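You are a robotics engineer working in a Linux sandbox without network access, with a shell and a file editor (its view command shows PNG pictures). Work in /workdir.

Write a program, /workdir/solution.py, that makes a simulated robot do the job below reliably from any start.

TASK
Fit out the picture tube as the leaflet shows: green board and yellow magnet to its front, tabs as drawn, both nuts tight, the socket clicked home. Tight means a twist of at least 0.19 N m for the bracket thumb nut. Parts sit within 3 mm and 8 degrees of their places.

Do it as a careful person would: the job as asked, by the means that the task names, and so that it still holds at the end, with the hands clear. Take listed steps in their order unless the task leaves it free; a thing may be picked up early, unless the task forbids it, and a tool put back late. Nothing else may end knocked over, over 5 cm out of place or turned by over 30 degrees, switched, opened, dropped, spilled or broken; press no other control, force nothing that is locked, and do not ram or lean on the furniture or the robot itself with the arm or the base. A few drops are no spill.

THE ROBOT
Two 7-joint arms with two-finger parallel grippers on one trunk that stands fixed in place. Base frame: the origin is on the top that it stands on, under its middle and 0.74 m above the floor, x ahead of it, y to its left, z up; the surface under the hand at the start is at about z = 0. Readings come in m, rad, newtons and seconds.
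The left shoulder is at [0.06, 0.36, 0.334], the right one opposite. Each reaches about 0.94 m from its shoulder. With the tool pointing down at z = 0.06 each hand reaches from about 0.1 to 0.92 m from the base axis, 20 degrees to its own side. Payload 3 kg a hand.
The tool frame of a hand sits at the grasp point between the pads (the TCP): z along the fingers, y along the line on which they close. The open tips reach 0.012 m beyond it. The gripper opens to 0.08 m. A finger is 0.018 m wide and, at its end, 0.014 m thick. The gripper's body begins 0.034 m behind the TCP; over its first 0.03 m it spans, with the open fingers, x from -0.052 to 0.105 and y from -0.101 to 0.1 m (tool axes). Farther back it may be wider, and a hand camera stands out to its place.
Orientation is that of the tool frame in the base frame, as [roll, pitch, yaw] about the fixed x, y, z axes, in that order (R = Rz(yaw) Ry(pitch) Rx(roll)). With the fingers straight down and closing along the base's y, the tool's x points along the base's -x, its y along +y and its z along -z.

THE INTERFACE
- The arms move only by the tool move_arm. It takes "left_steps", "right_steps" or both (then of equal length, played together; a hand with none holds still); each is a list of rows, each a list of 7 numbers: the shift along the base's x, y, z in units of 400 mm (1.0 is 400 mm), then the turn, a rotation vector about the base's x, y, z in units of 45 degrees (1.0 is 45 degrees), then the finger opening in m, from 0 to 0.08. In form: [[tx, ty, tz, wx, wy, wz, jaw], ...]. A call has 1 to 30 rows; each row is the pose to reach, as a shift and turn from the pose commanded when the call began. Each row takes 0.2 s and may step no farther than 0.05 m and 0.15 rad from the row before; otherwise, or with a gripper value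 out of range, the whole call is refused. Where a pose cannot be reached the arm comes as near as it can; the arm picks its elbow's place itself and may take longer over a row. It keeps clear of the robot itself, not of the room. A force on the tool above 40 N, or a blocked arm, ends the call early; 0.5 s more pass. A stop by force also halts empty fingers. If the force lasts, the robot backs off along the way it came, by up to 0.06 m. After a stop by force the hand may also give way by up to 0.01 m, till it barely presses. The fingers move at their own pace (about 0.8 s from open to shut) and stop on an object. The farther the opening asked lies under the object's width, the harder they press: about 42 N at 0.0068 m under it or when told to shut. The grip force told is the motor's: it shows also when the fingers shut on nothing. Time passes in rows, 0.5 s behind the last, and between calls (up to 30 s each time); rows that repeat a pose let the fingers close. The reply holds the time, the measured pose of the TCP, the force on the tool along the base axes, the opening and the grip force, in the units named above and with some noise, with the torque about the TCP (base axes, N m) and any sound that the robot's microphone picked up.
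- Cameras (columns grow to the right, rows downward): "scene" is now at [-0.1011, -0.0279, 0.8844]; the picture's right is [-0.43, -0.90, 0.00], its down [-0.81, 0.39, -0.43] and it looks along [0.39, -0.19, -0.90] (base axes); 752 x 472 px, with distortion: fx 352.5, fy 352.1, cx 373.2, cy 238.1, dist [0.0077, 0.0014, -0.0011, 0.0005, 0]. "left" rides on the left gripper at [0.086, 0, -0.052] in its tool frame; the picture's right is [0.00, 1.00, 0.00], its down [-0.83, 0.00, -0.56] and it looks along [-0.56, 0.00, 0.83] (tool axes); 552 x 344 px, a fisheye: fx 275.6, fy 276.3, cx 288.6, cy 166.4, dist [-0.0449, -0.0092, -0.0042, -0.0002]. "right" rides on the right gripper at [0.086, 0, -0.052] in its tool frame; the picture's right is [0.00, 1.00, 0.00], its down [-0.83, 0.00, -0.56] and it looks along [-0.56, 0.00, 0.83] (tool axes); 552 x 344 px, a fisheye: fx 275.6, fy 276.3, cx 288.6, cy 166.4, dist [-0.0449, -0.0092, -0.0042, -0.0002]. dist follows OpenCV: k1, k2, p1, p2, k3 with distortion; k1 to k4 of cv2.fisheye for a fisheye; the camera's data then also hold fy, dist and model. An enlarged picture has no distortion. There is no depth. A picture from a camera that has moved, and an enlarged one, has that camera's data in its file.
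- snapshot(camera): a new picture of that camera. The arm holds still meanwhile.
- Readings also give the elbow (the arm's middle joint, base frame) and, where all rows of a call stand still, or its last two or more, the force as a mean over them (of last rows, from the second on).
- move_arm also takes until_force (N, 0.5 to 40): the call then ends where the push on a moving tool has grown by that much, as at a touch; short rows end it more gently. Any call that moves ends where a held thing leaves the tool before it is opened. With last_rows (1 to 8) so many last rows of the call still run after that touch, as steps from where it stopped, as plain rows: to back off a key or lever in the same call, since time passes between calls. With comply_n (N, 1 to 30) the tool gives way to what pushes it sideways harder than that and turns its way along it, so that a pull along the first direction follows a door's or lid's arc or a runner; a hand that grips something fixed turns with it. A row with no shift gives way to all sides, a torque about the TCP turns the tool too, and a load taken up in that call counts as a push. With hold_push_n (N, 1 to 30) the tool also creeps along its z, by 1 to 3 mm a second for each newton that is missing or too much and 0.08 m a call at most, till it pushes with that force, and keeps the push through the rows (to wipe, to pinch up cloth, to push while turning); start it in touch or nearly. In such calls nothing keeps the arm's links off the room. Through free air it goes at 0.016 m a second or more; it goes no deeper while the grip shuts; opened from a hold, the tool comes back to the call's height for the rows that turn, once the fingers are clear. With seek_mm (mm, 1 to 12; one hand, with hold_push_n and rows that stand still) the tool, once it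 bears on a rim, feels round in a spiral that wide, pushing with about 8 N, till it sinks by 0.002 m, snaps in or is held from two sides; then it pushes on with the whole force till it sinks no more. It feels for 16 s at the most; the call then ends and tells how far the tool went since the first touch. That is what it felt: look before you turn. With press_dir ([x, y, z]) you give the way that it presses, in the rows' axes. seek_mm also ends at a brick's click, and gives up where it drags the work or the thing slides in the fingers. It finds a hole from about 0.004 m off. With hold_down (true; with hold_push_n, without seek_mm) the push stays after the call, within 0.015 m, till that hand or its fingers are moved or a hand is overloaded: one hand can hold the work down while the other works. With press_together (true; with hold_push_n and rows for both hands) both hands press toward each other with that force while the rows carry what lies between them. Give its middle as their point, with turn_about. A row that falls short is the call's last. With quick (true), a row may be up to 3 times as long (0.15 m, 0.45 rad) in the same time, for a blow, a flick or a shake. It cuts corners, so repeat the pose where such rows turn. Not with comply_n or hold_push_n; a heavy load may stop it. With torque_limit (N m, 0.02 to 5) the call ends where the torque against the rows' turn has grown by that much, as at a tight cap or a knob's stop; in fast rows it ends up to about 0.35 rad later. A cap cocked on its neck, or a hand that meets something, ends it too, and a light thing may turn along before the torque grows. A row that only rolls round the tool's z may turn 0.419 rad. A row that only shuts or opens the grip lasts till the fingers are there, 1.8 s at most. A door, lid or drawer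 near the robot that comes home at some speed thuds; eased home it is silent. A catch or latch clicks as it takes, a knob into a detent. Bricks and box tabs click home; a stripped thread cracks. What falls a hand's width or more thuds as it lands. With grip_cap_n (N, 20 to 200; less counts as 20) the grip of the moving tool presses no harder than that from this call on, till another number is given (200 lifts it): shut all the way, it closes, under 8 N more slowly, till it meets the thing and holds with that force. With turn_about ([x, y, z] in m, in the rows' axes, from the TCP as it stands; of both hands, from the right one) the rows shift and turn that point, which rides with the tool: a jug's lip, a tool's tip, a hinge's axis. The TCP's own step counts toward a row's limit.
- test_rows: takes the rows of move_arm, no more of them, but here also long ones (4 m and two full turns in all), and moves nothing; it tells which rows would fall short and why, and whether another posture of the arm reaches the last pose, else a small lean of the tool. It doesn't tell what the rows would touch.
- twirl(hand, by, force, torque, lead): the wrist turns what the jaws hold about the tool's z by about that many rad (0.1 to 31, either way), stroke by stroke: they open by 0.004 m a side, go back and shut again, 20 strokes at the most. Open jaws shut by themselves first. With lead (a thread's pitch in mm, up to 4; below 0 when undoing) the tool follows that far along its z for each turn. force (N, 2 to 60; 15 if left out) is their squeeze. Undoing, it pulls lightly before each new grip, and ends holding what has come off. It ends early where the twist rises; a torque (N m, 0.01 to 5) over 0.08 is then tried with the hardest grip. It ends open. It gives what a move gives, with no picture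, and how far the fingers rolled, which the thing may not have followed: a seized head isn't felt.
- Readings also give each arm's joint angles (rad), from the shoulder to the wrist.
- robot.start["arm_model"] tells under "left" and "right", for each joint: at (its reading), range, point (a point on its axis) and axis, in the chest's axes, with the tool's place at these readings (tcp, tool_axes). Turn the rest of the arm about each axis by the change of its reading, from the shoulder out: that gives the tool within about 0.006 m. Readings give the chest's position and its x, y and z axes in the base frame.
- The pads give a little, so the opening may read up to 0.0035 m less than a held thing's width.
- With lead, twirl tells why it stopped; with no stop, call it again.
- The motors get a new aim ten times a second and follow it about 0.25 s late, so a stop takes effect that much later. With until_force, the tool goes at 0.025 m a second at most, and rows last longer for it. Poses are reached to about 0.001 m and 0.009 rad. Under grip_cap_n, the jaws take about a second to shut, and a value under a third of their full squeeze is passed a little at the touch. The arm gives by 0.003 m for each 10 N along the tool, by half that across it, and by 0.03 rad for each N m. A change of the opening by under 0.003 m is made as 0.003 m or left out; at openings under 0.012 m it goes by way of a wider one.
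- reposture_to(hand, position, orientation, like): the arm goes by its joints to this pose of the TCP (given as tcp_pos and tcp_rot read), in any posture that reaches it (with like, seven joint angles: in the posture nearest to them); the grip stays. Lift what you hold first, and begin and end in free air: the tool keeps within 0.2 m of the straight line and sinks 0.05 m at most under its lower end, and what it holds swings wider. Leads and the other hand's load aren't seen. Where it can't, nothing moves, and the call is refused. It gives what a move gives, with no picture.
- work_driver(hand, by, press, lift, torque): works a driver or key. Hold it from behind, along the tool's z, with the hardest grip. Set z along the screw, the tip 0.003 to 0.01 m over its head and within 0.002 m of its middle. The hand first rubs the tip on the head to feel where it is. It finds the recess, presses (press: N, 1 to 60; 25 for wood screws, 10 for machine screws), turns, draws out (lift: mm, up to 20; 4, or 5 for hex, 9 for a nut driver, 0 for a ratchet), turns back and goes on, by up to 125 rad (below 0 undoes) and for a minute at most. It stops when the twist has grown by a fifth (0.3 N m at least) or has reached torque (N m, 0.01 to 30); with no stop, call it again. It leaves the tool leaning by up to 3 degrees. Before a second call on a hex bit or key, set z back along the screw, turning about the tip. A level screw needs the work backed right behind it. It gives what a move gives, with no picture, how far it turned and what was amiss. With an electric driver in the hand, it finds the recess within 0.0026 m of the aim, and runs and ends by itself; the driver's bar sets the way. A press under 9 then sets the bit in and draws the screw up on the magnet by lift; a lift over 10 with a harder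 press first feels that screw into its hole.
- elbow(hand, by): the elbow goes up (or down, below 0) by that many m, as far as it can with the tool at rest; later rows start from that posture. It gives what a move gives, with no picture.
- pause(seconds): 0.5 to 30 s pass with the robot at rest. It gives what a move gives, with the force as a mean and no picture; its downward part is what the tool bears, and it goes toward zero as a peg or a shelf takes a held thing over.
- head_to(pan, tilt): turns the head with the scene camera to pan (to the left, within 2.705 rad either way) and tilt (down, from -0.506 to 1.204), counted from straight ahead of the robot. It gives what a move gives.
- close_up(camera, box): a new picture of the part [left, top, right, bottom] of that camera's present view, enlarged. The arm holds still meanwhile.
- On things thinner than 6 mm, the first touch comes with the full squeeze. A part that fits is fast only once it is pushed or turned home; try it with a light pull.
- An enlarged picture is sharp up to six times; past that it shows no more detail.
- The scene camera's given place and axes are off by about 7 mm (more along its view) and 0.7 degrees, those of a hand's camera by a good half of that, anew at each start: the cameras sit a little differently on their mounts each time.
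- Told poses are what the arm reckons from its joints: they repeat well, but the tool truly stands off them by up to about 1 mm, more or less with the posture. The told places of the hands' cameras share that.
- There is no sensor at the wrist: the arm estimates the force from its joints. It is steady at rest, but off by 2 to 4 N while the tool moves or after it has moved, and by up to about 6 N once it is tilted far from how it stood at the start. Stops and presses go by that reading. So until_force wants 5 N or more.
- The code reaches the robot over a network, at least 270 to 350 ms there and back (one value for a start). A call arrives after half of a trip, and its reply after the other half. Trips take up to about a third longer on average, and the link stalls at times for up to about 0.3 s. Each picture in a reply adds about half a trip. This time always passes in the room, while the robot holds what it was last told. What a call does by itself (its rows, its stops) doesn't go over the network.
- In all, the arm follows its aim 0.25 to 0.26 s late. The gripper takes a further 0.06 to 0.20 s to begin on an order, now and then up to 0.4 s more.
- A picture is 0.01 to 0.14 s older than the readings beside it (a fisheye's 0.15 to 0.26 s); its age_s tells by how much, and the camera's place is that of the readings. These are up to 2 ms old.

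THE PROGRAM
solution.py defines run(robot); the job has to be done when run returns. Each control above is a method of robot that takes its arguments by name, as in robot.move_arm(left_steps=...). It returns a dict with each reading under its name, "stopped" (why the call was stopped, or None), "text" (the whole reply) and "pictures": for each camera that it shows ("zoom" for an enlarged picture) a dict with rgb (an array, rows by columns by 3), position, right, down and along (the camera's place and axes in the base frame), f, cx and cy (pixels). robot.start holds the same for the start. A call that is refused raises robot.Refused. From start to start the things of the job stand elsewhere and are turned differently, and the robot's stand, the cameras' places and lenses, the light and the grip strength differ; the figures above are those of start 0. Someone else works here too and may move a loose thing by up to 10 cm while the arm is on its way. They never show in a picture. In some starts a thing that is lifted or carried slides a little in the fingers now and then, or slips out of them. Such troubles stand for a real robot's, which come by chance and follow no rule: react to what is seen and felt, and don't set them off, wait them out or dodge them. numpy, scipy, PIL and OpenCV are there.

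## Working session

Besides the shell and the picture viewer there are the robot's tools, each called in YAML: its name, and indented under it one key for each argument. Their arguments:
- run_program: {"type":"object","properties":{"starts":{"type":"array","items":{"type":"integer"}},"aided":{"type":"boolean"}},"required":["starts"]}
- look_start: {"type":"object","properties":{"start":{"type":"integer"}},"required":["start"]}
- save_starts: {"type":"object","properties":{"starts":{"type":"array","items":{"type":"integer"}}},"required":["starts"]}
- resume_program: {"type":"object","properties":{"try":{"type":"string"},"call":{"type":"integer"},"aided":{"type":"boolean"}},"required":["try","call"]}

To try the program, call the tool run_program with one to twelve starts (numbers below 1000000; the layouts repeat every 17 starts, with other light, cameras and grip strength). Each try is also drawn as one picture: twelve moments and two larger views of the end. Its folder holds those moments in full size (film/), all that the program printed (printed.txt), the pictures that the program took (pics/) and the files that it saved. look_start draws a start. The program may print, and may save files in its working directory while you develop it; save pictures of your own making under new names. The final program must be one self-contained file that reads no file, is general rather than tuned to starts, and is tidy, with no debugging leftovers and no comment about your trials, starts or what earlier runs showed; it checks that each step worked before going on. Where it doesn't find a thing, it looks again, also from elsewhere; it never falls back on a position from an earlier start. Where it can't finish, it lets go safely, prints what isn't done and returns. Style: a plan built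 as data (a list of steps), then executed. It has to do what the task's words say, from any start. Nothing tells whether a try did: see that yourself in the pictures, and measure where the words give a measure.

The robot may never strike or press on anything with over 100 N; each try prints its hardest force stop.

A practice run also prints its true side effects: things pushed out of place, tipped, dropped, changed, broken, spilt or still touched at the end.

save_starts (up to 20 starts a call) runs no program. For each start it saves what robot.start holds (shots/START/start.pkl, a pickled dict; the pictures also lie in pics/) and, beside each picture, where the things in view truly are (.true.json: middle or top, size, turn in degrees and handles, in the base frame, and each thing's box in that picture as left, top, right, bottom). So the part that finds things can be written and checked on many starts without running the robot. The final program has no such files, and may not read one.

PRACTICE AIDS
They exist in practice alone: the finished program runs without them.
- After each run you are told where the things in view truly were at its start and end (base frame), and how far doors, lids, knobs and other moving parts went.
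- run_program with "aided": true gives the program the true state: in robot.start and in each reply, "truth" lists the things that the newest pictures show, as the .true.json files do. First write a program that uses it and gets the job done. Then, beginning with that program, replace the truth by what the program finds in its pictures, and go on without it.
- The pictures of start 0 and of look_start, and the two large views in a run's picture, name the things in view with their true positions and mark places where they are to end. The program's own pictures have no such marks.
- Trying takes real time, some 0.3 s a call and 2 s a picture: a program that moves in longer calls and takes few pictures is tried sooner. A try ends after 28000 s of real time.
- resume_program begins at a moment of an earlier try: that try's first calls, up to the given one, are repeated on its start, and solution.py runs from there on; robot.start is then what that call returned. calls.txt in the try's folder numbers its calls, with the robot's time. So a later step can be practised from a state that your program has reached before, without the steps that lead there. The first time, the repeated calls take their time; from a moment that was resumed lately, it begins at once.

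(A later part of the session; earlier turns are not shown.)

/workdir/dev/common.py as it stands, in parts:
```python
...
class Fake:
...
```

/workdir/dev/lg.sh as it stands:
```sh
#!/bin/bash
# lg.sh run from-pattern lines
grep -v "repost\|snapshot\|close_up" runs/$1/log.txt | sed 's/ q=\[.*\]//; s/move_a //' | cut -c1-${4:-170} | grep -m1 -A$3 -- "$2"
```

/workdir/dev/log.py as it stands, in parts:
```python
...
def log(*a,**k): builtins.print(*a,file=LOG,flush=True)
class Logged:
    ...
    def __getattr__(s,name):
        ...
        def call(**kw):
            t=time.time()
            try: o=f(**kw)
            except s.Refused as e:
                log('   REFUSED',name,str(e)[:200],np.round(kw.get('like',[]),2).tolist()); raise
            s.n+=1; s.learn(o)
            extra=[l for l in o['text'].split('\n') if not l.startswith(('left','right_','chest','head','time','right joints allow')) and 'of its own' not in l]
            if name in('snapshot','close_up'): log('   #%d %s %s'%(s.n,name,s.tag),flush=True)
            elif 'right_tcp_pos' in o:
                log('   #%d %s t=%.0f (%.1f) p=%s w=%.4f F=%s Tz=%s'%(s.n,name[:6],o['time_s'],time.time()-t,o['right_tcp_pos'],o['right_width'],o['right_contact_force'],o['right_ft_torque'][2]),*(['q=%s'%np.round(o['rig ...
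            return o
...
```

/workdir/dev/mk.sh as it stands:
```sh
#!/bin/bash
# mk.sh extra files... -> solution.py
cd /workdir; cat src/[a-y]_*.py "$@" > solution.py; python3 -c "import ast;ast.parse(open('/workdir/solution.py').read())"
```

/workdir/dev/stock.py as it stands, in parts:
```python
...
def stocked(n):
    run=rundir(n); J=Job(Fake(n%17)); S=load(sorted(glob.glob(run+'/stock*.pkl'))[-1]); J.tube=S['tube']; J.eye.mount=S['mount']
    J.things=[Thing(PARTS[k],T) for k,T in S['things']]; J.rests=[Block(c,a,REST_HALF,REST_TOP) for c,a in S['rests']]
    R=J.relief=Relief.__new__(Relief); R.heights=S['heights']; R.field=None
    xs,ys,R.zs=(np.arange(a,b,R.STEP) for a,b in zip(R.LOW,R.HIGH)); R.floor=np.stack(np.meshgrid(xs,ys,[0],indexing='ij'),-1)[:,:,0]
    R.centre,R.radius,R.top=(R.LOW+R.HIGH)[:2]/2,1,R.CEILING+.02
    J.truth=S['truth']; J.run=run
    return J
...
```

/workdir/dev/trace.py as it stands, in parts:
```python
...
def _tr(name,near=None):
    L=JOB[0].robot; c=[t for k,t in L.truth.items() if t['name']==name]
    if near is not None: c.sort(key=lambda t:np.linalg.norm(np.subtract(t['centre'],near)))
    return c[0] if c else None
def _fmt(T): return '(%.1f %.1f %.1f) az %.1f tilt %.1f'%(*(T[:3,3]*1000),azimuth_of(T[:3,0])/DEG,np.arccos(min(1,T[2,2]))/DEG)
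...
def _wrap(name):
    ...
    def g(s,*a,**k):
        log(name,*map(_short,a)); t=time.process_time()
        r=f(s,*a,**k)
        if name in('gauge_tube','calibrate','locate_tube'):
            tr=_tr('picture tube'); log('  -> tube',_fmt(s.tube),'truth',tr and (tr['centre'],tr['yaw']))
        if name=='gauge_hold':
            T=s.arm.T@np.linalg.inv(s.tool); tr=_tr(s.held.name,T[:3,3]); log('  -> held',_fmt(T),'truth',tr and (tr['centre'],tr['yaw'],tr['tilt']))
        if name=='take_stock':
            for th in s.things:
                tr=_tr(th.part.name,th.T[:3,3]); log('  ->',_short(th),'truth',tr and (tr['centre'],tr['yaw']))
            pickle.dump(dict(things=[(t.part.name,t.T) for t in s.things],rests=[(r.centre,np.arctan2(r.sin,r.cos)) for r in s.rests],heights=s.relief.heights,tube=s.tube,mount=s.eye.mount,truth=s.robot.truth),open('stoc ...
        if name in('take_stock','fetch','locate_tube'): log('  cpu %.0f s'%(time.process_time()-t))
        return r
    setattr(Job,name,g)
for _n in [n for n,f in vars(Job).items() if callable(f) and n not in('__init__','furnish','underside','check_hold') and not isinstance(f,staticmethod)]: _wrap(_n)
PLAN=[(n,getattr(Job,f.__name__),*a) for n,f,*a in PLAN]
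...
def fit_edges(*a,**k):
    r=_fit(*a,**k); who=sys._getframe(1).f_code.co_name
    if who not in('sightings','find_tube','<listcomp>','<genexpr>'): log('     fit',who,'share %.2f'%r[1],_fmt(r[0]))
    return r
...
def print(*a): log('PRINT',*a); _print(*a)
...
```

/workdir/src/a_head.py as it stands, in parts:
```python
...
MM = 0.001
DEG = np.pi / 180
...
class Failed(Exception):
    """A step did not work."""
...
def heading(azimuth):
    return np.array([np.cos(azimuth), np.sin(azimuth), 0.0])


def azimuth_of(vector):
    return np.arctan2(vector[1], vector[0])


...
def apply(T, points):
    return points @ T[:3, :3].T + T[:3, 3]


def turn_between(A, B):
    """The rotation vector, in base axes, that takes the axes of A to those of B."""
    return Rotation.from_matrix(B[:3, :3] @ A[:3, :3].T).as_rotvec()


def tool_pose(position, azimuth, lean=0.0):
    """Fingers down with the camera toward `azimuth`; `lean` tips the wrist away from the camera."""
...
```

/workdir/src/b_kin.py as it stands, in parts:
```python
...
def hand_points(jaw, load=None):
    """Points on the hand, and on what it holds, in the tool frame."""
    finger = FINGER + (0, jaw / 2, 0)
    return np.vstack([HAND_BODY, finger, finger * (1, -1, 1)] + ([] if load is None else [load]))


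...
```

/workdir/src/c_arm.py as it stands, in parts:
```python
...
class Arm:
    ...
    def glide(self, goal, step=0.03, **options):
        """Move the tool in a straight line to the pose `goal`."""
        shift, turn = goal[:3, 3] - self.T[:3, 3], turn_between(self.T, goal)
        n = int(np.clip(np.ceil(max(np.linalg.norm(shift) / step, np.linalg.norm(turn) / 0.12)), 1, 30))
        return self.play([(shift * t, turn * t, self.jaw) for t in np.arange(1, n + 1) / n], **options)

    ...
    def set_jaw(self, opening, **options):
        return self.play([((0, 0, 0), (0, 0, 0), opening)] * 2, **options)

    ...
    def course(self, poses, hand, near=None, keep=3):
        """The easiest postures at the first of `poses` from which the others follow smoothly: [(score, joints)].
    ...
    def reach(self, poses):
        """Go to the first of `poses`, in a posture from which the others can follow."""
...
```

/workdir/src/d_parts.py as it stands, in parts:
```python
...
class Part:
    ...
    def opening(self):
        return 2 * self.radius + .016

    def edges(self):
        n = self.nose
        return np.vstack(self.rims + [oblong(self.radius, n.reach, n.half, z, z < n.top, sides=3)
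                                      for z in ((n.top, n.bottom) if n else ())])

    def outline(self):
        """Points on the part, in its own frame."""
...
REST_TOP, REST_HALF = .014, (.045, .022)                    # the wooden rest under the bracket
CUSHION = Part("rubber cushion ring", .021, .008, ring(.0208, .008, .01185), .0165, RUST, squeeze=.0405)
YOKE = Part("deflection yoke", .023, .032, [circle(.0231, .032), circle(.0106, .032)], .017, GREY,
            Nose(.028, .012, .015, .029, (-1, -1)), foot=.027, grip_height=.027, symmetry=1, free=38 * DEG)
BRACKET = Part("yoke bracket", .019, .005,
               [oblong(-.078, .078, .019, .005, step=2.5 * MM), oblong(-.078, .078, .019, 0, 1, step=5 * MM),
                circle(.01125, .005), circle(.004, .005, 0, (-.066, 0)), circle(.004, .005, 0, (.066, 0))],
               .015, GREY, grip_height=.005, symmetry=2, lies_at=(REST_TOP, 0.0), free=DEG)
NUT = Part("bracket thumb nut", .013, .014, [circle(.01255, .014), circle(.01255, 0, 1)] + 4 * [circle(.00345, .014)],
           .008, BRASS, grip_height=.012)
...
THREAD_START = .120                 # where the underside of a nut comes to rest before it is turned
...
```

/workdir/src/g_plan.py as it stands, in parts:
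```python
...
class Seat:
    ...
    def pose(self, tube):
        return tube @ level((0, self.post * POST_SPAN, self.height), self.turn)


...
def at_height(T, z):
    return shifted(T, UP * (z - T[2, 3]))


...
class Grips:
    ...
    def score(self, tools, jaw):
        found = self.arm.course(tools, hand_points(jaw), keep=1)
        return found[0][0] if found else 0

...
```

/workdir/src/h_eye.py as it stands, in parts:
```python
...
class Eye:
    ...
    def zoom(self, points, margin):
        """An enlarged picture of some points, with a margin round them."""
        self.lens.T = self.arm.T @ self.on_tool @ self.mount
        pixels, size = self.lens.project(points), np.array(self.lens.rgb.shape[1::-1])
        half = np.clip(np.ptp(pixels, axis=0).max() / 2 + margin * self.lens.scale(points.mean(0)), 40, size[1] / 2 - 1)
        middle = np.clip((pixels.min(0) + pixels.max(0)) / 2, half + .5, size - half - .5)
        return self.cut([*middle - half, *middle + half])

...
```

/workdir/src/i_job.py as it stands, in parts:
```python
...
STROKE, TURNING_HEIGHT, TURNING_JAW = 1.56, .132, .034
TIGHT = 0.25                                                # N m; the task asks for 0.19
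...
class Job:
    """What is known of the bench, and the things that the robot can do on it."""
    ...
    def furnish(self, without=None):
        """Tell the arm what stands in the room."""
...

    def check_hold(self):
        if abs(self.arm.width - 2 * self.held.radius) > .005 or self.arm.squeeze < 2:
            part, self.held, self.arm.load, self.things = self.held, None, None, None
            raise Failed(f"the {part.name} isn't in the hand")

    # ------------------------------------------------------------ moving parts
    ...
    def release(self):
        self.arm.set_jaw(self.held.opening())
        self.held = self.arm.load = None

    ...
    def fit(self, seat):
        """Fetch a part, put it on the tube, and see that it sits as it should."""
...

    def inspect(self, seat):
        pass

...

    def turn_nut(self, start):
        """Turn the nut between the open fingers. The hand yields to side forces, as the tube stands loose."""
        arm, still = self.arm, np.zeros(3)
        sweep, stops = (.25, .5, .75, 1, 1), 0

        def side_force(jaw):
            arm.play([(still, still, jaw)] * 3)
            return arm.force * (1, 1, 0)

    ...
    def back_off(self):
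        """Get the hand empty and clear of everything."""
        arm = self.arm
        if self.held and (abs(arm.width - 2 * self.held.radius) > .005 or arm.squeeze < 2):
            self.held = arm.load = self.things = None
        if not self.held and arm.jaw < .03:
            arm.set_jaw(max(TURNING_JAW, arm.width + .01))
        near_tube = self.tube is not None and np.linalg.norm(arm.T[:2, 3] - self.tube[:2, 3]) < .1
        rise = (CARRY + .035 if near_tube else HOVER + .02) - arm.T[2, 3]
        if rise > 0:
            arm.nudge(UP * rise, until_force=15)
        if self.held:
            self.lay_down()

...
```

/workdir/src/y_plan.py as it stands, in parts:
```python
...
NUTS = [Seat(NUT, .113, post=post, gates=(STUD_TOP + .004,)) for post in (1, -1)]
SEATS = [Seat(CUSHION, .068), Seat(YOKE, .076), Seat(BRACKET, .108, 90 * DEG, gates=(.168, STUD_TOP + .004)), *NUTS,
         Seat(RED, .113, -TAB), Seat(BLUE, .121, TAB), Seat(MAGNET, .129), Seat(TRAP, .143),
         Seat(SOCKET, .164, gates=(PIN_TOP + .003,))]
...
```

```bash
cd /workdir; dev/lg.sh 033_start13 "^thread yoke bracket" 112 140 | grep -v "fit gauge\|^gauge\|^release\|^inspect\|cpu\|^ways\|^fetch" | sed 's/bracket thumb //'
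```

```text
thread yoke bracket (256.6 -450.1 108.0) az 90.2 tilt 0.0 [0. 0.]
  -> held (207.9 -450.9 179.1) az 89.7 tilt 2.4 truth ([0.208, -0.451, 0.182], -90.0, 0)
  -> tube (256.6 -449.9 0.0) az -179.9 tilt 0.0 truth ([0.257, -0.45, 0.086], -90.0)
   #106 t=243 (4.0) p=[0.2572, -0.521, 0.1897] w=0.0377 F=[-0.3, -0.9, -1.6] Tz=0.09 
   #107 t=245 (4.2) p=[0.2577, -0.5213, 0.1763] w=0.0377 F=[-0.4, -0.1, -0.6] Tz=0.27 
   #108 t=248 (7.5) p=[0.2576, -0.5209, 0.1419] w=0.0377 F=[0.3, 0.2, -0.4] Tz=0.32 
   #109 t=251 (8.6) p=[0.2577, -0.5209, 0.1155] w=0.0377 F=[-0.9, 0.4, 0.9] Tz=0.16 stopped in row 10 (right hand): the force on the tool ch
   #110 t=253 (2.7) p=[0.2577, -0.5209, 0.1155] w=0.0537 F=[-0.7, 0.7, 0.0] Tz=0.14 
   #111 t=254 (1.8) p=[0.2578, -0.5209, 0.1974] w=0.0537 F=[-1.0, 0.2, -1.0] Tz=-0.03 
fit nut1
pick nut(385.3 -647.6 0.0) az 0.0 tilt 0.0 score 0.204 side 0 lean 45 slide 0.000
   #112 t=257 (3.1) p=[0.2577, -0.5209, 0.1983] w=0.0417 F=[-0.7, 0.8, -0.9] Tz=0.01 
     sightings nut ['0.72 (385.5 -647.7 -0.3) az 0.0 tilt 0.0', '0.31 (387.1 -647.8 0.0) az 0.0 tilt 0.0']
   #116 t=264 (1.9) p=[0.3835, -0.6468, 0.0422] w=0.0417 F=[0.7, 0.2, 0.8] Tz=-0.15 
   #117 t=266 (3.0) p=[0.3834, -0.6479, 0.0158] w=0.0417 F=[-0.1, 1.2, 0.1] Tz=-0.16 
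   #118 t=268 (2.6) p=[0.3833, -0.6477, 0.0157] w=0.0248 F=[0.2, 0.3, 0.1] Tz=-0.08 
   #119 t=269 (2.5) p=[0.3832, -0.6476, 0.0751] w=0.0248 F=[0.0, 1.0, -0.1] Tz=-0.2 
thread nut1 (256.7 -515.9 113.0) az 141.6 tilt 0.0 [0. 0.]
  -> held (278.6 -467.5 179.9) az 141.3 tilt 0.3 truth ([0.279, -0.468, 0.187], 61.0, 1)
  -> tube (256.6 -450.0 0.0) az -179.9 tilt 0.0 truth ([0.257, -0.45, 0.086], -90.0)
   #125 t=276 (3.4) p=[0.2597, -0.5175, 0.198] w=0.0248 F=[-0.5, 1.4, -0.5] Tz=0.24 
   #126 t=281 (9.6) p=[0.2585, -0.5174, 0.1494] w=0.0248 F=[-0.5, 0.5, 0.5] Tz=0.21 
   #127 t=283 (5.1) p=[0.2592, -0.5178, 0.1351] w=0.0248 F=[-0.2, -0.1, 0.9] Tz=0.2 stopped in row 6 (right hand): the force on the tool cha
   #128 t=284 (3.8) p=[0.2592, -0.5178, 0.1351] w=0.0418 F=[-0.3, 0.1, 0.5] Tz=0.24 
   #129 t=286 (2.2) p=[0.2595, -0.5176, 0.2058] w=0.0418 F=[-1.1, 0.6, -0.6] Tz=0.12 
fit nut-1
pick nut(150.8 -672.0 0.0) az 0.0 tilt 0.0 score 0.158 side 0 lean 35 slide 0.000
   #130 t=288 (2.4) p=[0.2594, -0.5177, 0.2056] w=0.0418 F=[-1.1, 0.5, -0.3] Tz=0.11 
     sightings nut ['0.69 (151.6 -671.7 -0.4) az 0.0 tilt 0.0', '0.14 (158.9 -676.9 -0.0) az 0.0 tilt 0.0']
   #137 t=302 (1.9) p=[0.151, -0.6702, 0.0421] w=0.0418 F=[-0.6, 0.4, 1.9] Tz=-0.04 
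   #138 t=304 (3.6) p=[0.1509, -0.6701, 0.0155] w=0.0418 F=[0.5, -0.5, 1.3] Tz=-0.07 
   #139 t=306 (3.1) p=[0.1507, -0.6698, 0.0154] w=0.0246 F=[0.4, 0.0, 1.3] Tz=-0.08 
   #140 t=307 (3.3) p=[0.1513, -0.6705, 0.0754] w=0.0246 F=[0.2, 0.2, -0.5] Tz=-0.23 
thread nut-1 (256.4 -384.0 113.0) az -172.0 tilt 0.0 [0. 0.]
  -> held (284.7 -445.8 179.4) az -172.2 tilt 0.0 truth ([0.285, -0.446, 0.186], -38.0, 0)
  -> tube (256.5 -450.1 0.0) az -179.9 tilt 0.0 truth ([0.257, -0.45, 0.086], -90.0)
   #147 t=318 (3.7) p=[0.2584, -0.3838, 0.1982] w=0.0246 F=[-1.3, 0.1, -0.8] Tz=0.18 
   #148 t=322 (8.8) p=[0.2601, -0.3843, 0.1496] w=0.0246 F=[-1.0, 0.8, -0.1] Tz=0.2 
   #149 t=324 (5.7) p=[0.2596, -0.3836, 0.135] w=0.0246 F=[-0.8, 1.2, 1.6] Tz=0.26 stopped in row 7 (right hand): the force on the tool chan
   #150 t=326 (4.7) p=[0.2596, -0.3836, 0.135] w=0.0416 F=[-0.7, 1.2, 1.2] Tz=0.26 
   #151 t=328 (2.0) p=[0.2587, -0.3841, 0.2056] w=0.0416 F=[-2.6, 1.5, -0.5] Tz=0.12 
tighten nut1
   #152 t=329 (1.8) p=[0.2588, -0.3841, 0.2054] w=0.0335 F=[-2.5, 1.4, -0.4] Tz=0.1 
   #157 t=340 (5.0) p=[0.2573, -0.5163, 0.1599] w=0.0335 F=[-1.2, 1.1, 0.9] Tz=0.06 
     fit tighten share 0.15 (257.0 -516.1 113.4) az 0.0 tilt 0.0
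     fit tighten share 0.58 (256.2 -515.9 119.0) az 0.0 tilt 0.0
     fit tighten share 0.58 (256.2 -515.9 119.0) az 0.0 tilt 0.0
   #159 t=342 (1.6) p=[0.2556, -0.5158, 0.1455] w=0.0335 F=[-0.4, 1.0, 1.4] Tz=0.09 
   #160 t=344 (3.3) p=[0.2561, -0.5158, 0.132] w=0.0335 F=[-0.8, -0.1, 0.4] Tz=0.17 
turn_nut -0.7887640800834974
   #161 t=345 (1.7) p=[0.2562, -0.5159, 0.132] w=0.0335 F=[-0.7, 0.0, 0.4] Tz=0.17 
   #162 t=347 (4.2) p=[0.2565, -0.5157, 0.132] w=0.0248 F=[0.4, 1.2, 0.3] Tz=0.13 
   #163 t=349 (8.1) p=[0.2575, -0.5156, 0.132] w=0.0248 F=[3.5, 3.3, 0.8] Tz=0.07 
   #164 t=351 (5.6) p=[0.2575, -0.5156, 0.1319] w=0.0337 F=[-1.4, -0.4, 0.7] Tz=0.09 
   #165 t=360 (19.5) p=[0.2566, -0.516, 0.1314] w=0.0337 F=[-0.4, 1.0, 0.7] Tz=-0.04 
   #166 t=362 (4.4) p=[0.2568, -0.5159, 0.1314] w=0.0248 F=[0.2, 1.3, 0.9] Tz=-0.06 
   #167 t=364 (7.1) p=[0.2573, -0.5159, 0.1313] w=0.0248 F=[-0.7, -1.2, 0.3] Tz=0.04 
   #168 t=366 (2.6) p=[0.2573, -0.5159, 0.1313] w=0.0337 F=[-1.1, -0.6, 0.4] Tz=0.06 
   #169 t=374 (19.5) p=[0.2571, -0.5157, 0.1316] w=0.0337 F=[0.0, 1.4, -0.8] Tz=-0.06 
   #170 t=376 (4.0) p=[0.2568, -0.5159, 0.1316] w=0.0248 F=[-2.2, -0.1, -0.6] Tz=-0.08 
   #171 t=379 (9.8) p=[0.2573, -0.516, 0.1314] w=0.0248 F=[-0.3, -0.4, 0.7] Tz=0.01 
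   #172 t=380 (3.0) p=[0.2573, -0.516, 0.1313] w=0.0337 F=[-0.4, -0.1, 0.7] Tz=0.02 
   #173 t=389 (21.2) p=[0.2566, -0.5154, 0.1315] w=0.0347 F=[0.4, 1.0, 0.3] Tz=0.04 
   #174 t=390 (3.7) p=[0.2565, -0.5156, 0.1315] w=0.0246 F=[-0.5, 0.4, 0.4] Tz=0.04 
   #175 t=392 (6.9) p=[0.2578, -0.5159, 0.1309] w=0.0246 F=[2.3, 3.3, 1.0] Tz=0.1 
   #176 t=394 (3.0) p=[0.2563, -0.5154, 0.1312] w=0.0347 F=[0.2, 0.7, 0.5] Tz=0.02 
   #177 t=403 (16.2) p=[0.2569, -0.5157, 0.1313] w=0.0347 F=[-0.5, 0.5, -0.3] Tz=-0.01 
   #178 t=405 (5.1) p=[0.2568, -0.5158, 0.1313] w=0.0246 F=[-1.5, -0.5, 0.2] Tz=-0.04 
   #179 t=407 (7.1) p=[0.2575, -0.516, 0.1311] w=0.0246 F=[1.5, -3.6, 0.3] Tz=0.0 
   #180 t=409 (5.5) p=[0.2575, -0.5161, 0.131] w=0.0347 F=[-0.9, 0.3, 0.3] Tz=0.05 
   #181 t=418 (18.4) p=[0.2572, -0.5163, 0.1316] w=0.0347 F=[-1.1, -0.1, -0.7] Tz=0.05 
   #182 t=419 (3.9) p=[0.2572, -0.5164, 0.1316] w=0.0246 F=[-1.5, -0.9, -0.3] Tz=0.07 
   #183 t=421 (8.5) p=[0.2572, -0.5165, 0.1314] w=0.0246 F=[0.4, 0.1, 1.8] Tz=-0.06 
   #184 t=423 (4.2) p=[0.2572, -0.5165, 0.1313] w=0.0347 F=[0.7, 0.8, 0.1] Tz=-0.05 
   #185 t=432 (21.8) p=[0.2572, -0.5163, 0.1311] w=0.0347 F=[-1.0, -0.6, -0.6] Tz=0.03 
   #186 t=433 (6.9) p=[0.2571, -0.5165, 0.1311] w=0.0246 F=[-1.7, -2.0, 0.4] Tz=0.04 
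   #187 t=435 (9.6) p=[0.2572, -0.5165, 0.1309] w=0.0246 F=[1.1, -1.1, -0.5] Tz=0.11 
   #188 t=437 (4.1) p=[0.2572, -0.5162, 0.1318] w=0.0347 F=[-0.2, 1.0, -0.7] Tz=0.01 
   #189 t=446 (20.4) p=[0.2567, -0.5164, 0.1316] w=0.0347 F=[-0.3, -0.2, 0.7] Tz=-0.01 
   #190 t=447 (4.4) p=[0.257, -0.5161, 0.1315] w=0.0246 F=[0.3, 0.4, 1.6] Tz=-0.03 
   #191 t=449 (8.9) p=[0.2573, -0.5162, 0.1313] w=0.0246 F=[-0.2, -0.3, 2.4] Tz=-0.03 
   #192 t=451 (4.3) p=[0.2573, -0.5162, 0.1313] w=0.0347 F=[-0.4, 0.3, 0.4] Tz=-0.05 
```

```bash
cd /workdir; dev/lg.sh 033_start13 "^tighten bracket thumb nut1" 400 150 | grep -B9 -A3 -m1 "^tighten bracket thumb nut-1"; cat > dev/w7.py <<'EOF'
exec(open('/workdir/dev/stock.py').read())
for n in (1,5,0,13):
    J=stocked(n); J.fitted=SEATS[:5]; J.things=[t for t in J.things if t.part not in (CUSHION,YOKE,BRACKET,NUT)]
    for seat in NUTS:
        J.furnish(without=seat); c=seat.pose(J.tube)[:3,3]; out=azimuth_of(c-J.tube[:3,3])
        for flip in (0,np.pi):
            print(n,seat.post,c[:2],flip>0,' '.join('%.2f'%J.grips.score([tool_pose((*c[:2],z),out+flip+a*DEG) for z in (.16,.132)],TURNING_JAW) for a in range(-60,61,15)),'| %.3f'%J.grips.score([tool_pose((*c[:2],.132),out+flip+a*DEG) for a in range(-45,46,15)],TURNING_JAW),'%.3f'%J.grips.score([tool_pose((*c[:2],z),out+flip+a*DEG) for z,s in ((.16,1),(.132,-1)) for a in s*np.arange(-45,46,22.5)],TURNING_JAW))
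EOF
python3 dev/w7.py
```

```text
   #202 t=484 (4.5) p=[0.2571, -0.5166, 0.1312] w=0.0248 F=[-0.6, -1.9, 0.6] Tz=0.19 
   #203 t=485 (4.7) p=[0.2571, -0.5162, 0.1311] w=0.0248 F=[-0.2, -0.7, 0.8] Tz=-0.07 stopped in row 2 (right hand): the torque grew by the amount ask
   #204 t=487 (4.9) p=[0.257, -0.5161, 0.131] w=0.0347 F=[0.3, -0.6, 0.1] Tz=-0.08 
   #205 t=489 (2.5) p=[0.257, -0.5166, 0.131] w=0.0347 F=[-0.5, -0.3, -0.2] Tz=0.0 
   #206 t=490 (3.8) p=[0.257, -0.5166, 0.131] w=0.0248 F=[0.5, -0.4, -0.1] Tz=0.14 
   #207 t=492 (3.9) p=[0.2571, -0.5163, 0.1311] w=0.0251 F=[-0.3, 0.1, 1.8] Tz=-0.1 stopped in row 2 (right hand): the torque grew by the amount asked
   #208 t=493 (5.6) p=[0.2574, -0.5162, 0.131] w=0.0251 F=[1.0, 3.1, 1.6] Tz=0.17 
   #209 t=495 (3.4) p=[0.2574, -0.5163, 0.131] w=0.0341 F=[-1.4, 0.2, 1.3] Tz=0.0 
   #210 t=496 (1.6) p=[0.2566, -0.5158, 0.1632] w=0.0341 F=[0.4, 0.3, -0.5] Tz=-0.19  right hand out of reach, approached as far as the arm can: row 2
tighten bracket thumb nut-1
   #211 t=497 (1.4) p=[0.2567, -0.5159, 0.1633] w=0.0341 F=[0.2, 0.4, -0.6] Tz=-0.16 
PRINT tighten a bracket thumb nut: the arm can't get there
back_off
1 1 [ 0.256 -0.315] False 0.00 0.04 0.04 0.01 0.01 0.00 0.04 0.04 0.00 | 0.061 0.000
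1 1 [ 0.256 -0.315] True 0.00 0.04 0.04 0.04 0.04 0.00 0.04 0.04 0.00 | 0.063 0.000
1 -1 [ 0.257 -0.183] False 0.00 0.00 0.02 0.02 0.02 0.02 0.02 0.02 0.00 | 0.086 0.000
1 -1 [ 0.257 -0.183] True 0.00 0.02 0.02 0.02 0.02 0.02 0.02 0.02 0.00 | 0.021 0.022
5 1 [ 0.256 -0.417] False 0.00 0.01 0.02 0.00 0.04 0.04 0.04 0.04 0.00 | 0.089 0.000
5 1 [ 0.256 -0.417] True 0.00 0.04 0.04 0.00 0.04 0.03 0.04 0.04 0.00 | 0.075 0.004
5 -1 [ 0.255 -0.285] False 0.00 0.04 0.04 0.04 0.03 0.02 0.03 0.04 0.00 | 0.109 0.018
5 -1 [ 0.255 -0.285] True 0.00 0.03 0.03 0.03 0.03 0.02 0.02 0.03 0.00 | 0.071 0.000
0 1 [ 0.257 -0.467] False 0.00 0.03 0.03 0.03 0.03 0.03 0.03 0.03 0.00 | 0.108 0.030
0 1 [ 0.257 -0.467] True 0.00 0.03 0.03 0.03 0.03 0.03 0.03 0.03 0.00 | 0.074 0.029
0 -1 [ 0.256 -0.335] False 0.00 0.04 0.04 0.04 0.01 0.01 0.04 0.04 0.00 | 0.057 0.000
0 -1 [ 0.256 -0.335] True 0.00 0.04 0.03 0.01 0.00 0.01 0.04 0.04 0.00 | 0.057 0.000
13 1 [ 0.257 -0.516] False 0.00 0.02 0.02 0.01 0.02 0.02 0.02 0.01 0.00 | 0.100 0.015
13 1 [ 0.257 -0.516] True 0.00 0.02 0.01 0.02 0.02 0.02 0.02 0.02 0.00 | 0.072 0.015
13 -1 [ 0.256 -0.384] False 0.00 0.04 0.04 0.01 0.01 0.04 0.04 0.04 0.00 | 0.057 0.000
13 -1 [ 0.256 -0.384] True 0.00 0.04 0.01 0.00 0.01 0.04 0.04 0.04 0.00 | 0.057 0.000
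```

```bash
cd /workdir; cat > dev/w7.py <<'EOF'
exec(open('/workdir/dev/stock.py').read())
for n in (1,5,0,13):
    J=stocked(n); J.fitted=SEATS[:5]; J.things=[t for t in J.things if t.part not in (CUSHION,YOKE,BRACKET,NUT)]
    for seat in NUTS:
        J.furnish(without=seat); c=seat.pose(J.tube)[:3,3]; out=azimuth_of(c-J.tube[:3,3]); axis=heading(azimuth_of(c-J.arm.kin.shoulder)+np.pi/2)
        def tool(z,t,lean=0): return pose((*c[:2],z),axis*lean*DEG)@tool_pose((0,0,0),out+t*STROKE)
        res=[]
        for t0 in (.5,0,-.5):
          for leans in ((25,16,6),(-25,-16,-6)):
            P=[tool(z,t0,l) for z,l in zip((.175,.16,.145),leans)]+[tool(.132,t) for t in ([.5,.25,0,-.25,-.5] if t0>0 else [-.5,-.25,0,.25,.5] if t0<0 else [0,.25,.5,.25,0,-.25,-.5])]
            f=J.arm.course(P,hand_points(.04),keep=1); res.append('%.3f'%f[0][0] if f else '-')
            if t0==.5 and leans[0]>0: q=f and f[0][1]
        print(n,seat.post,c[:2],res,q)
EOF
python3 dev/w7.py; grep -A12 -m1 "^tighten bracket thumb nut1" runs/033_start13/log.txt | grep repost | tail -1 | cut -c1-170
```

```text
1 1 [ 0.256 -0.315] ['-', '-', '-', '-', '-', '-'] []
1 -1 [ 0.257 -0.183] ['-', '-', '-', '-', '-', '-'] []
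5 1 [ 0.256 -0.417] ['-', '-', '-', '-', '-', '-'] []
5 -1 [ 0.255 -0.285] ['-', '-', '-', '-', '-', '-'] []
0 1 [ 0.257 -0.467] ['-', '0.015', '-', '0.024', '-', '0.001'] []
0 -1 [ 0.256 -0.335] ['-', '-', '-', '-', '-', '-'] []
13 1 [ 0.257 -0.516] ['-', '-', '-', '-', '-', '-'] []
13 -1 [ 0.256 -0.384] ['-', '-', '-', '-', '-', '-'] []
   #155 repost t=336 (1.8) p=[0.2564, -0.5156, 0.1599] w=0.0335 F=[-0.2, 0.5, 0.4] Tz=0.07 q=[0.68, -0.17, -1.24, 2.66, 2.83, -0.56, 2.06] 
```

```bash
cd /workdir; cat > dev/w7.py <<'EOF'
exec(open('/workdir/dev/stock.py').read())
for n in (1,5,0,13):
    J=stocked(n); J.fitted=SEATS[:5]; J.things=[t for t in J.things if t.part not in (CUSHION,YOKE,BRACKET,NUT)]
    for seat in NUTS:
        J.furnish(without=seat); c=seat.pose(J.tube)[:3,3]; out=azimuth_of(c-J.tube[:3,3]); res=[]
        for t0 in (.5,0,-.5):
          for h in (.132,.145):
            def tool(z,t,d=0): return tool_pose(np.r_[c[:2],z]+d*heading(out+t*STROKE),out+t*STROKE)
            P=[tool(h,t0,d) for d in (.05,.025,0)]+[tool(.132,t) for t in ([.5,.25,0,-.25,-.5] if t0>0 else [-.5,-.25,0,.25,.5] if t0<0 else [0,.25,.5,.25,0,-.25,-.5])]
            f=J.arm.course(P,hand_points(.04),keep=1); res.append('%.3f'%f[0][0] if f else '-')
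            if f and h==.132: q=f[0][1]
        print(n,seat.post,c[:2],res,q)
EOF
python3 dev/w7.py; python3 -c "
exec(open('/workdir/dev/common.py').read()); k=Job(Fake(0)).arm.kin; print(k.low,k.high)"
```

```text
1 1 [ 0.256 -0.315] ['0.068', '0.064', '0.060', '0.053', '0.022', '0.005'] [-0.628 -0.233  0.545  2.939 -2.843 -0.419  1.984]
1 -1 [ 0.257 -0.183] ['0.084', '0.048', '0.052', '0.018', '0.036', '-'] [ 0.073  0.236  0.76   2.448  2.825 -0.543  0.304]
5 1 [ 0.256 -0.417] ['0.086', '0.058', '0.088', '0.077', '-', '-'] [-1.956 -0.185  1.315  2.758 -2.734 -0.465  0.552]
5 -1 [ 0.255 -0.285] ['0.057', '0.075', '0.112', '0.074', '0.097', '0.056'] [-0.811  0.175  1.38   2.65   2.767 -0.487  0.104]
0 1 [ 0.257 -0.467] ['0.079', '0.041', '0.100', '0.061', '0.113', '0.075'] [-2.118 -0.208  1.236  2.786 -2.693 -0.465  1.048]
0 -1 [ 0.256 -0.335] ['-', '-', '0.056', '0.052', '0.054', '0.050'] [-1.402 -0.169  1.534  2.704 -2.764 -0.473 -1.008]
13 1 [ 0.257 -0.516] ['0.049', '0.018', '0.068', '0.032', '0.100', '0.058'] [ 0.45   0.177 -1.444  2.666 -2.757 -0.484  1.008]
13 -1 [ 0.256 -0.384] ['-', '-', '0.057', '0.052', '0.054', '0.051'] [-1.523  0.198  1.722  2.736  2.703 -0.475 -0.2  ]
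[-2.862 -1.728 -2.862  0.105 -2.862 -0.576 -3.648] [2.862 1.728 2.862 3.037 2.862 3.124 2.077]
```

```bash
cd /workdir; python3 - <<'EOF'
p='/workdir/src/i_job.py'; s=open(p).read()
a=s.index("    def inspect("); b=s.index("    def turn_nut(")
s=s[:a]+'''    def sight(self, seat, heights):
        """Where a picture shows a part on the tube, at about one of `heights`: its pose, or None."""
        part, T = seat.part, seat.pose(self.tube)
        view = self.eye.zoom(apply(at_height(T, heights[0]), part.outline()), .012)
        slack = (.001, .001, .003, 0, 0, .1 if part.symmetry else 0)
        T, share = max([fit_edges([view], part.edges(), at_height(T, z), slack, 2 * MM) for z in heights],
                       key=lambda fit: fit[1])
        return T if share > 0.15 else None

    def inspect(self, seat):
        """See that a part sits where it belongs."""
        goal = at_height(seat.pose(self.tube), THREAD_START if seat.part is NUT else seat.height)
        T = self.sight(seat, [goal[2, 3]])
        log("  inspect", T is not None and ((T - goal)[:3, 3] * 1000, turn_between(goal, T)[2] / DEG))

    def tighten(self, seat):
        """Come to a nut from the side, run it down till it stands a twist of TIGHT, and see that it is down."""
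        arm, centre = self.arm, at_height(seat.pose(self.tube), TURNING_HEIGHT)[:3, 3]
        outward = azimuth_of(centre - self.tube[:3, 3])
        way = [tool_pose(centre + heading(outward) * d, outward) for d in (.05, .025, 0)]
        self.furnish(without=seat)
        arm.set_jaw(NUT.opening())
        arm.reach(way + [tool_pose(centre, outward + t * STROKE) for t in (.25, .5, .25, 0, -.25, -.5)])
        try:
            arm.glide(way[-1], step=.01, until_force=8)
            nut = self.sight(seat, [THREAD_START, seat.height])
            if arm.stopped or nut is None:
                raise Failed("the nut isn't on its stud")
            arm.glide(tool_pose((*nut[:2, 3], TURNING_HEIGHT), outward + STROKE / 2))
            self.turn_nut(outward + STROKE / 2)
            arm.glide(tool_pose(arm.T[:3, 3], outward))
            nut = self.sight(seat, [seat.height, THREAD_START])
            if nut is None or nut[2, 3] > seat.height + .003:
                raise Failed("the nut is stiff, but not down")
        finally:
            arm.set_jaw(NUT.opening())
            arm.glide(tool_pose(arm.T[:3, 3], outward))
            arm.glide(way[0], step=.015)

'''+s[b:]
s=s.replace('''        if self.held and (abs(arm.width - 2 * self.held.radius) > .005 or arm.squeeze < 2):
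            self.held = arm.load = self.things = None
        if not self.held and arm.jaw < .03:
            arm.set_jaw(max(TURNING_JAW, arm.width + .01))
''','''        if self.held and not self.holds():
            self.release()
            self.things = None
''')
s=s.replace('''    def check_hold(self):
        if abs(self.arm.width - 2 * self.held.radius) > .005 or self.arm.squeeze < 2:
            part, self.held, self.arm.load, self.things = self.held, None, None, None
            raise Failed(f"the {part.name} isn't in the hand")
''','''    def holds(self):
        return abs(self.arm.width - 2 * self.held.radius) < .005 and self.arm.squeeze > 1.5

    def check_hold(self):
        if not self.holds():
            raise Failed(f"the {self.held.name} isn't in the hand")
''')
open(p,'w').write(s)
p='/workdir/src/d_parts.py'; s=open(p).read(); s=s.replace("squeeze=.0405","squeeze=.0395"); open(p,'w').write(s)
p='/workdir/dev/log.py'; s=open(p).read(); s=s.replace("w=%.4f F=%s","w=%.4f g=%.0f F=%s").replace("o['right_width'],o['right_contact_force']","o['right_width'],o['right_gripper_force'],o['right_contact_force']"); open(p,'w').write(s)
p='/workdir/dev/trace.py'; s=open(p).read(); s=s.replace("'check_hold')","'check_hold','holds')")
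s=s.replace("        if name=='take_stock':","        if name=='sight':\n            tr=_tr(a[0].part.name,a[0].pose(s.tube)[:3,3]); log('  -> seen',r is not None and _fmt(r),'truth',tr and (tr['centre'],tr['yaw'],tr['tilt']))\n        if name=='take_stock':")
s=s.replace("if who not in('sightings','find_tube','<listcomp>','<genexpr>')","if who not in('sightings','find_tube')")
open(p,'w').write(s)
EOF
dev/mk.sh dev/log.py dev/trace.py
```

```text
(no output)
```

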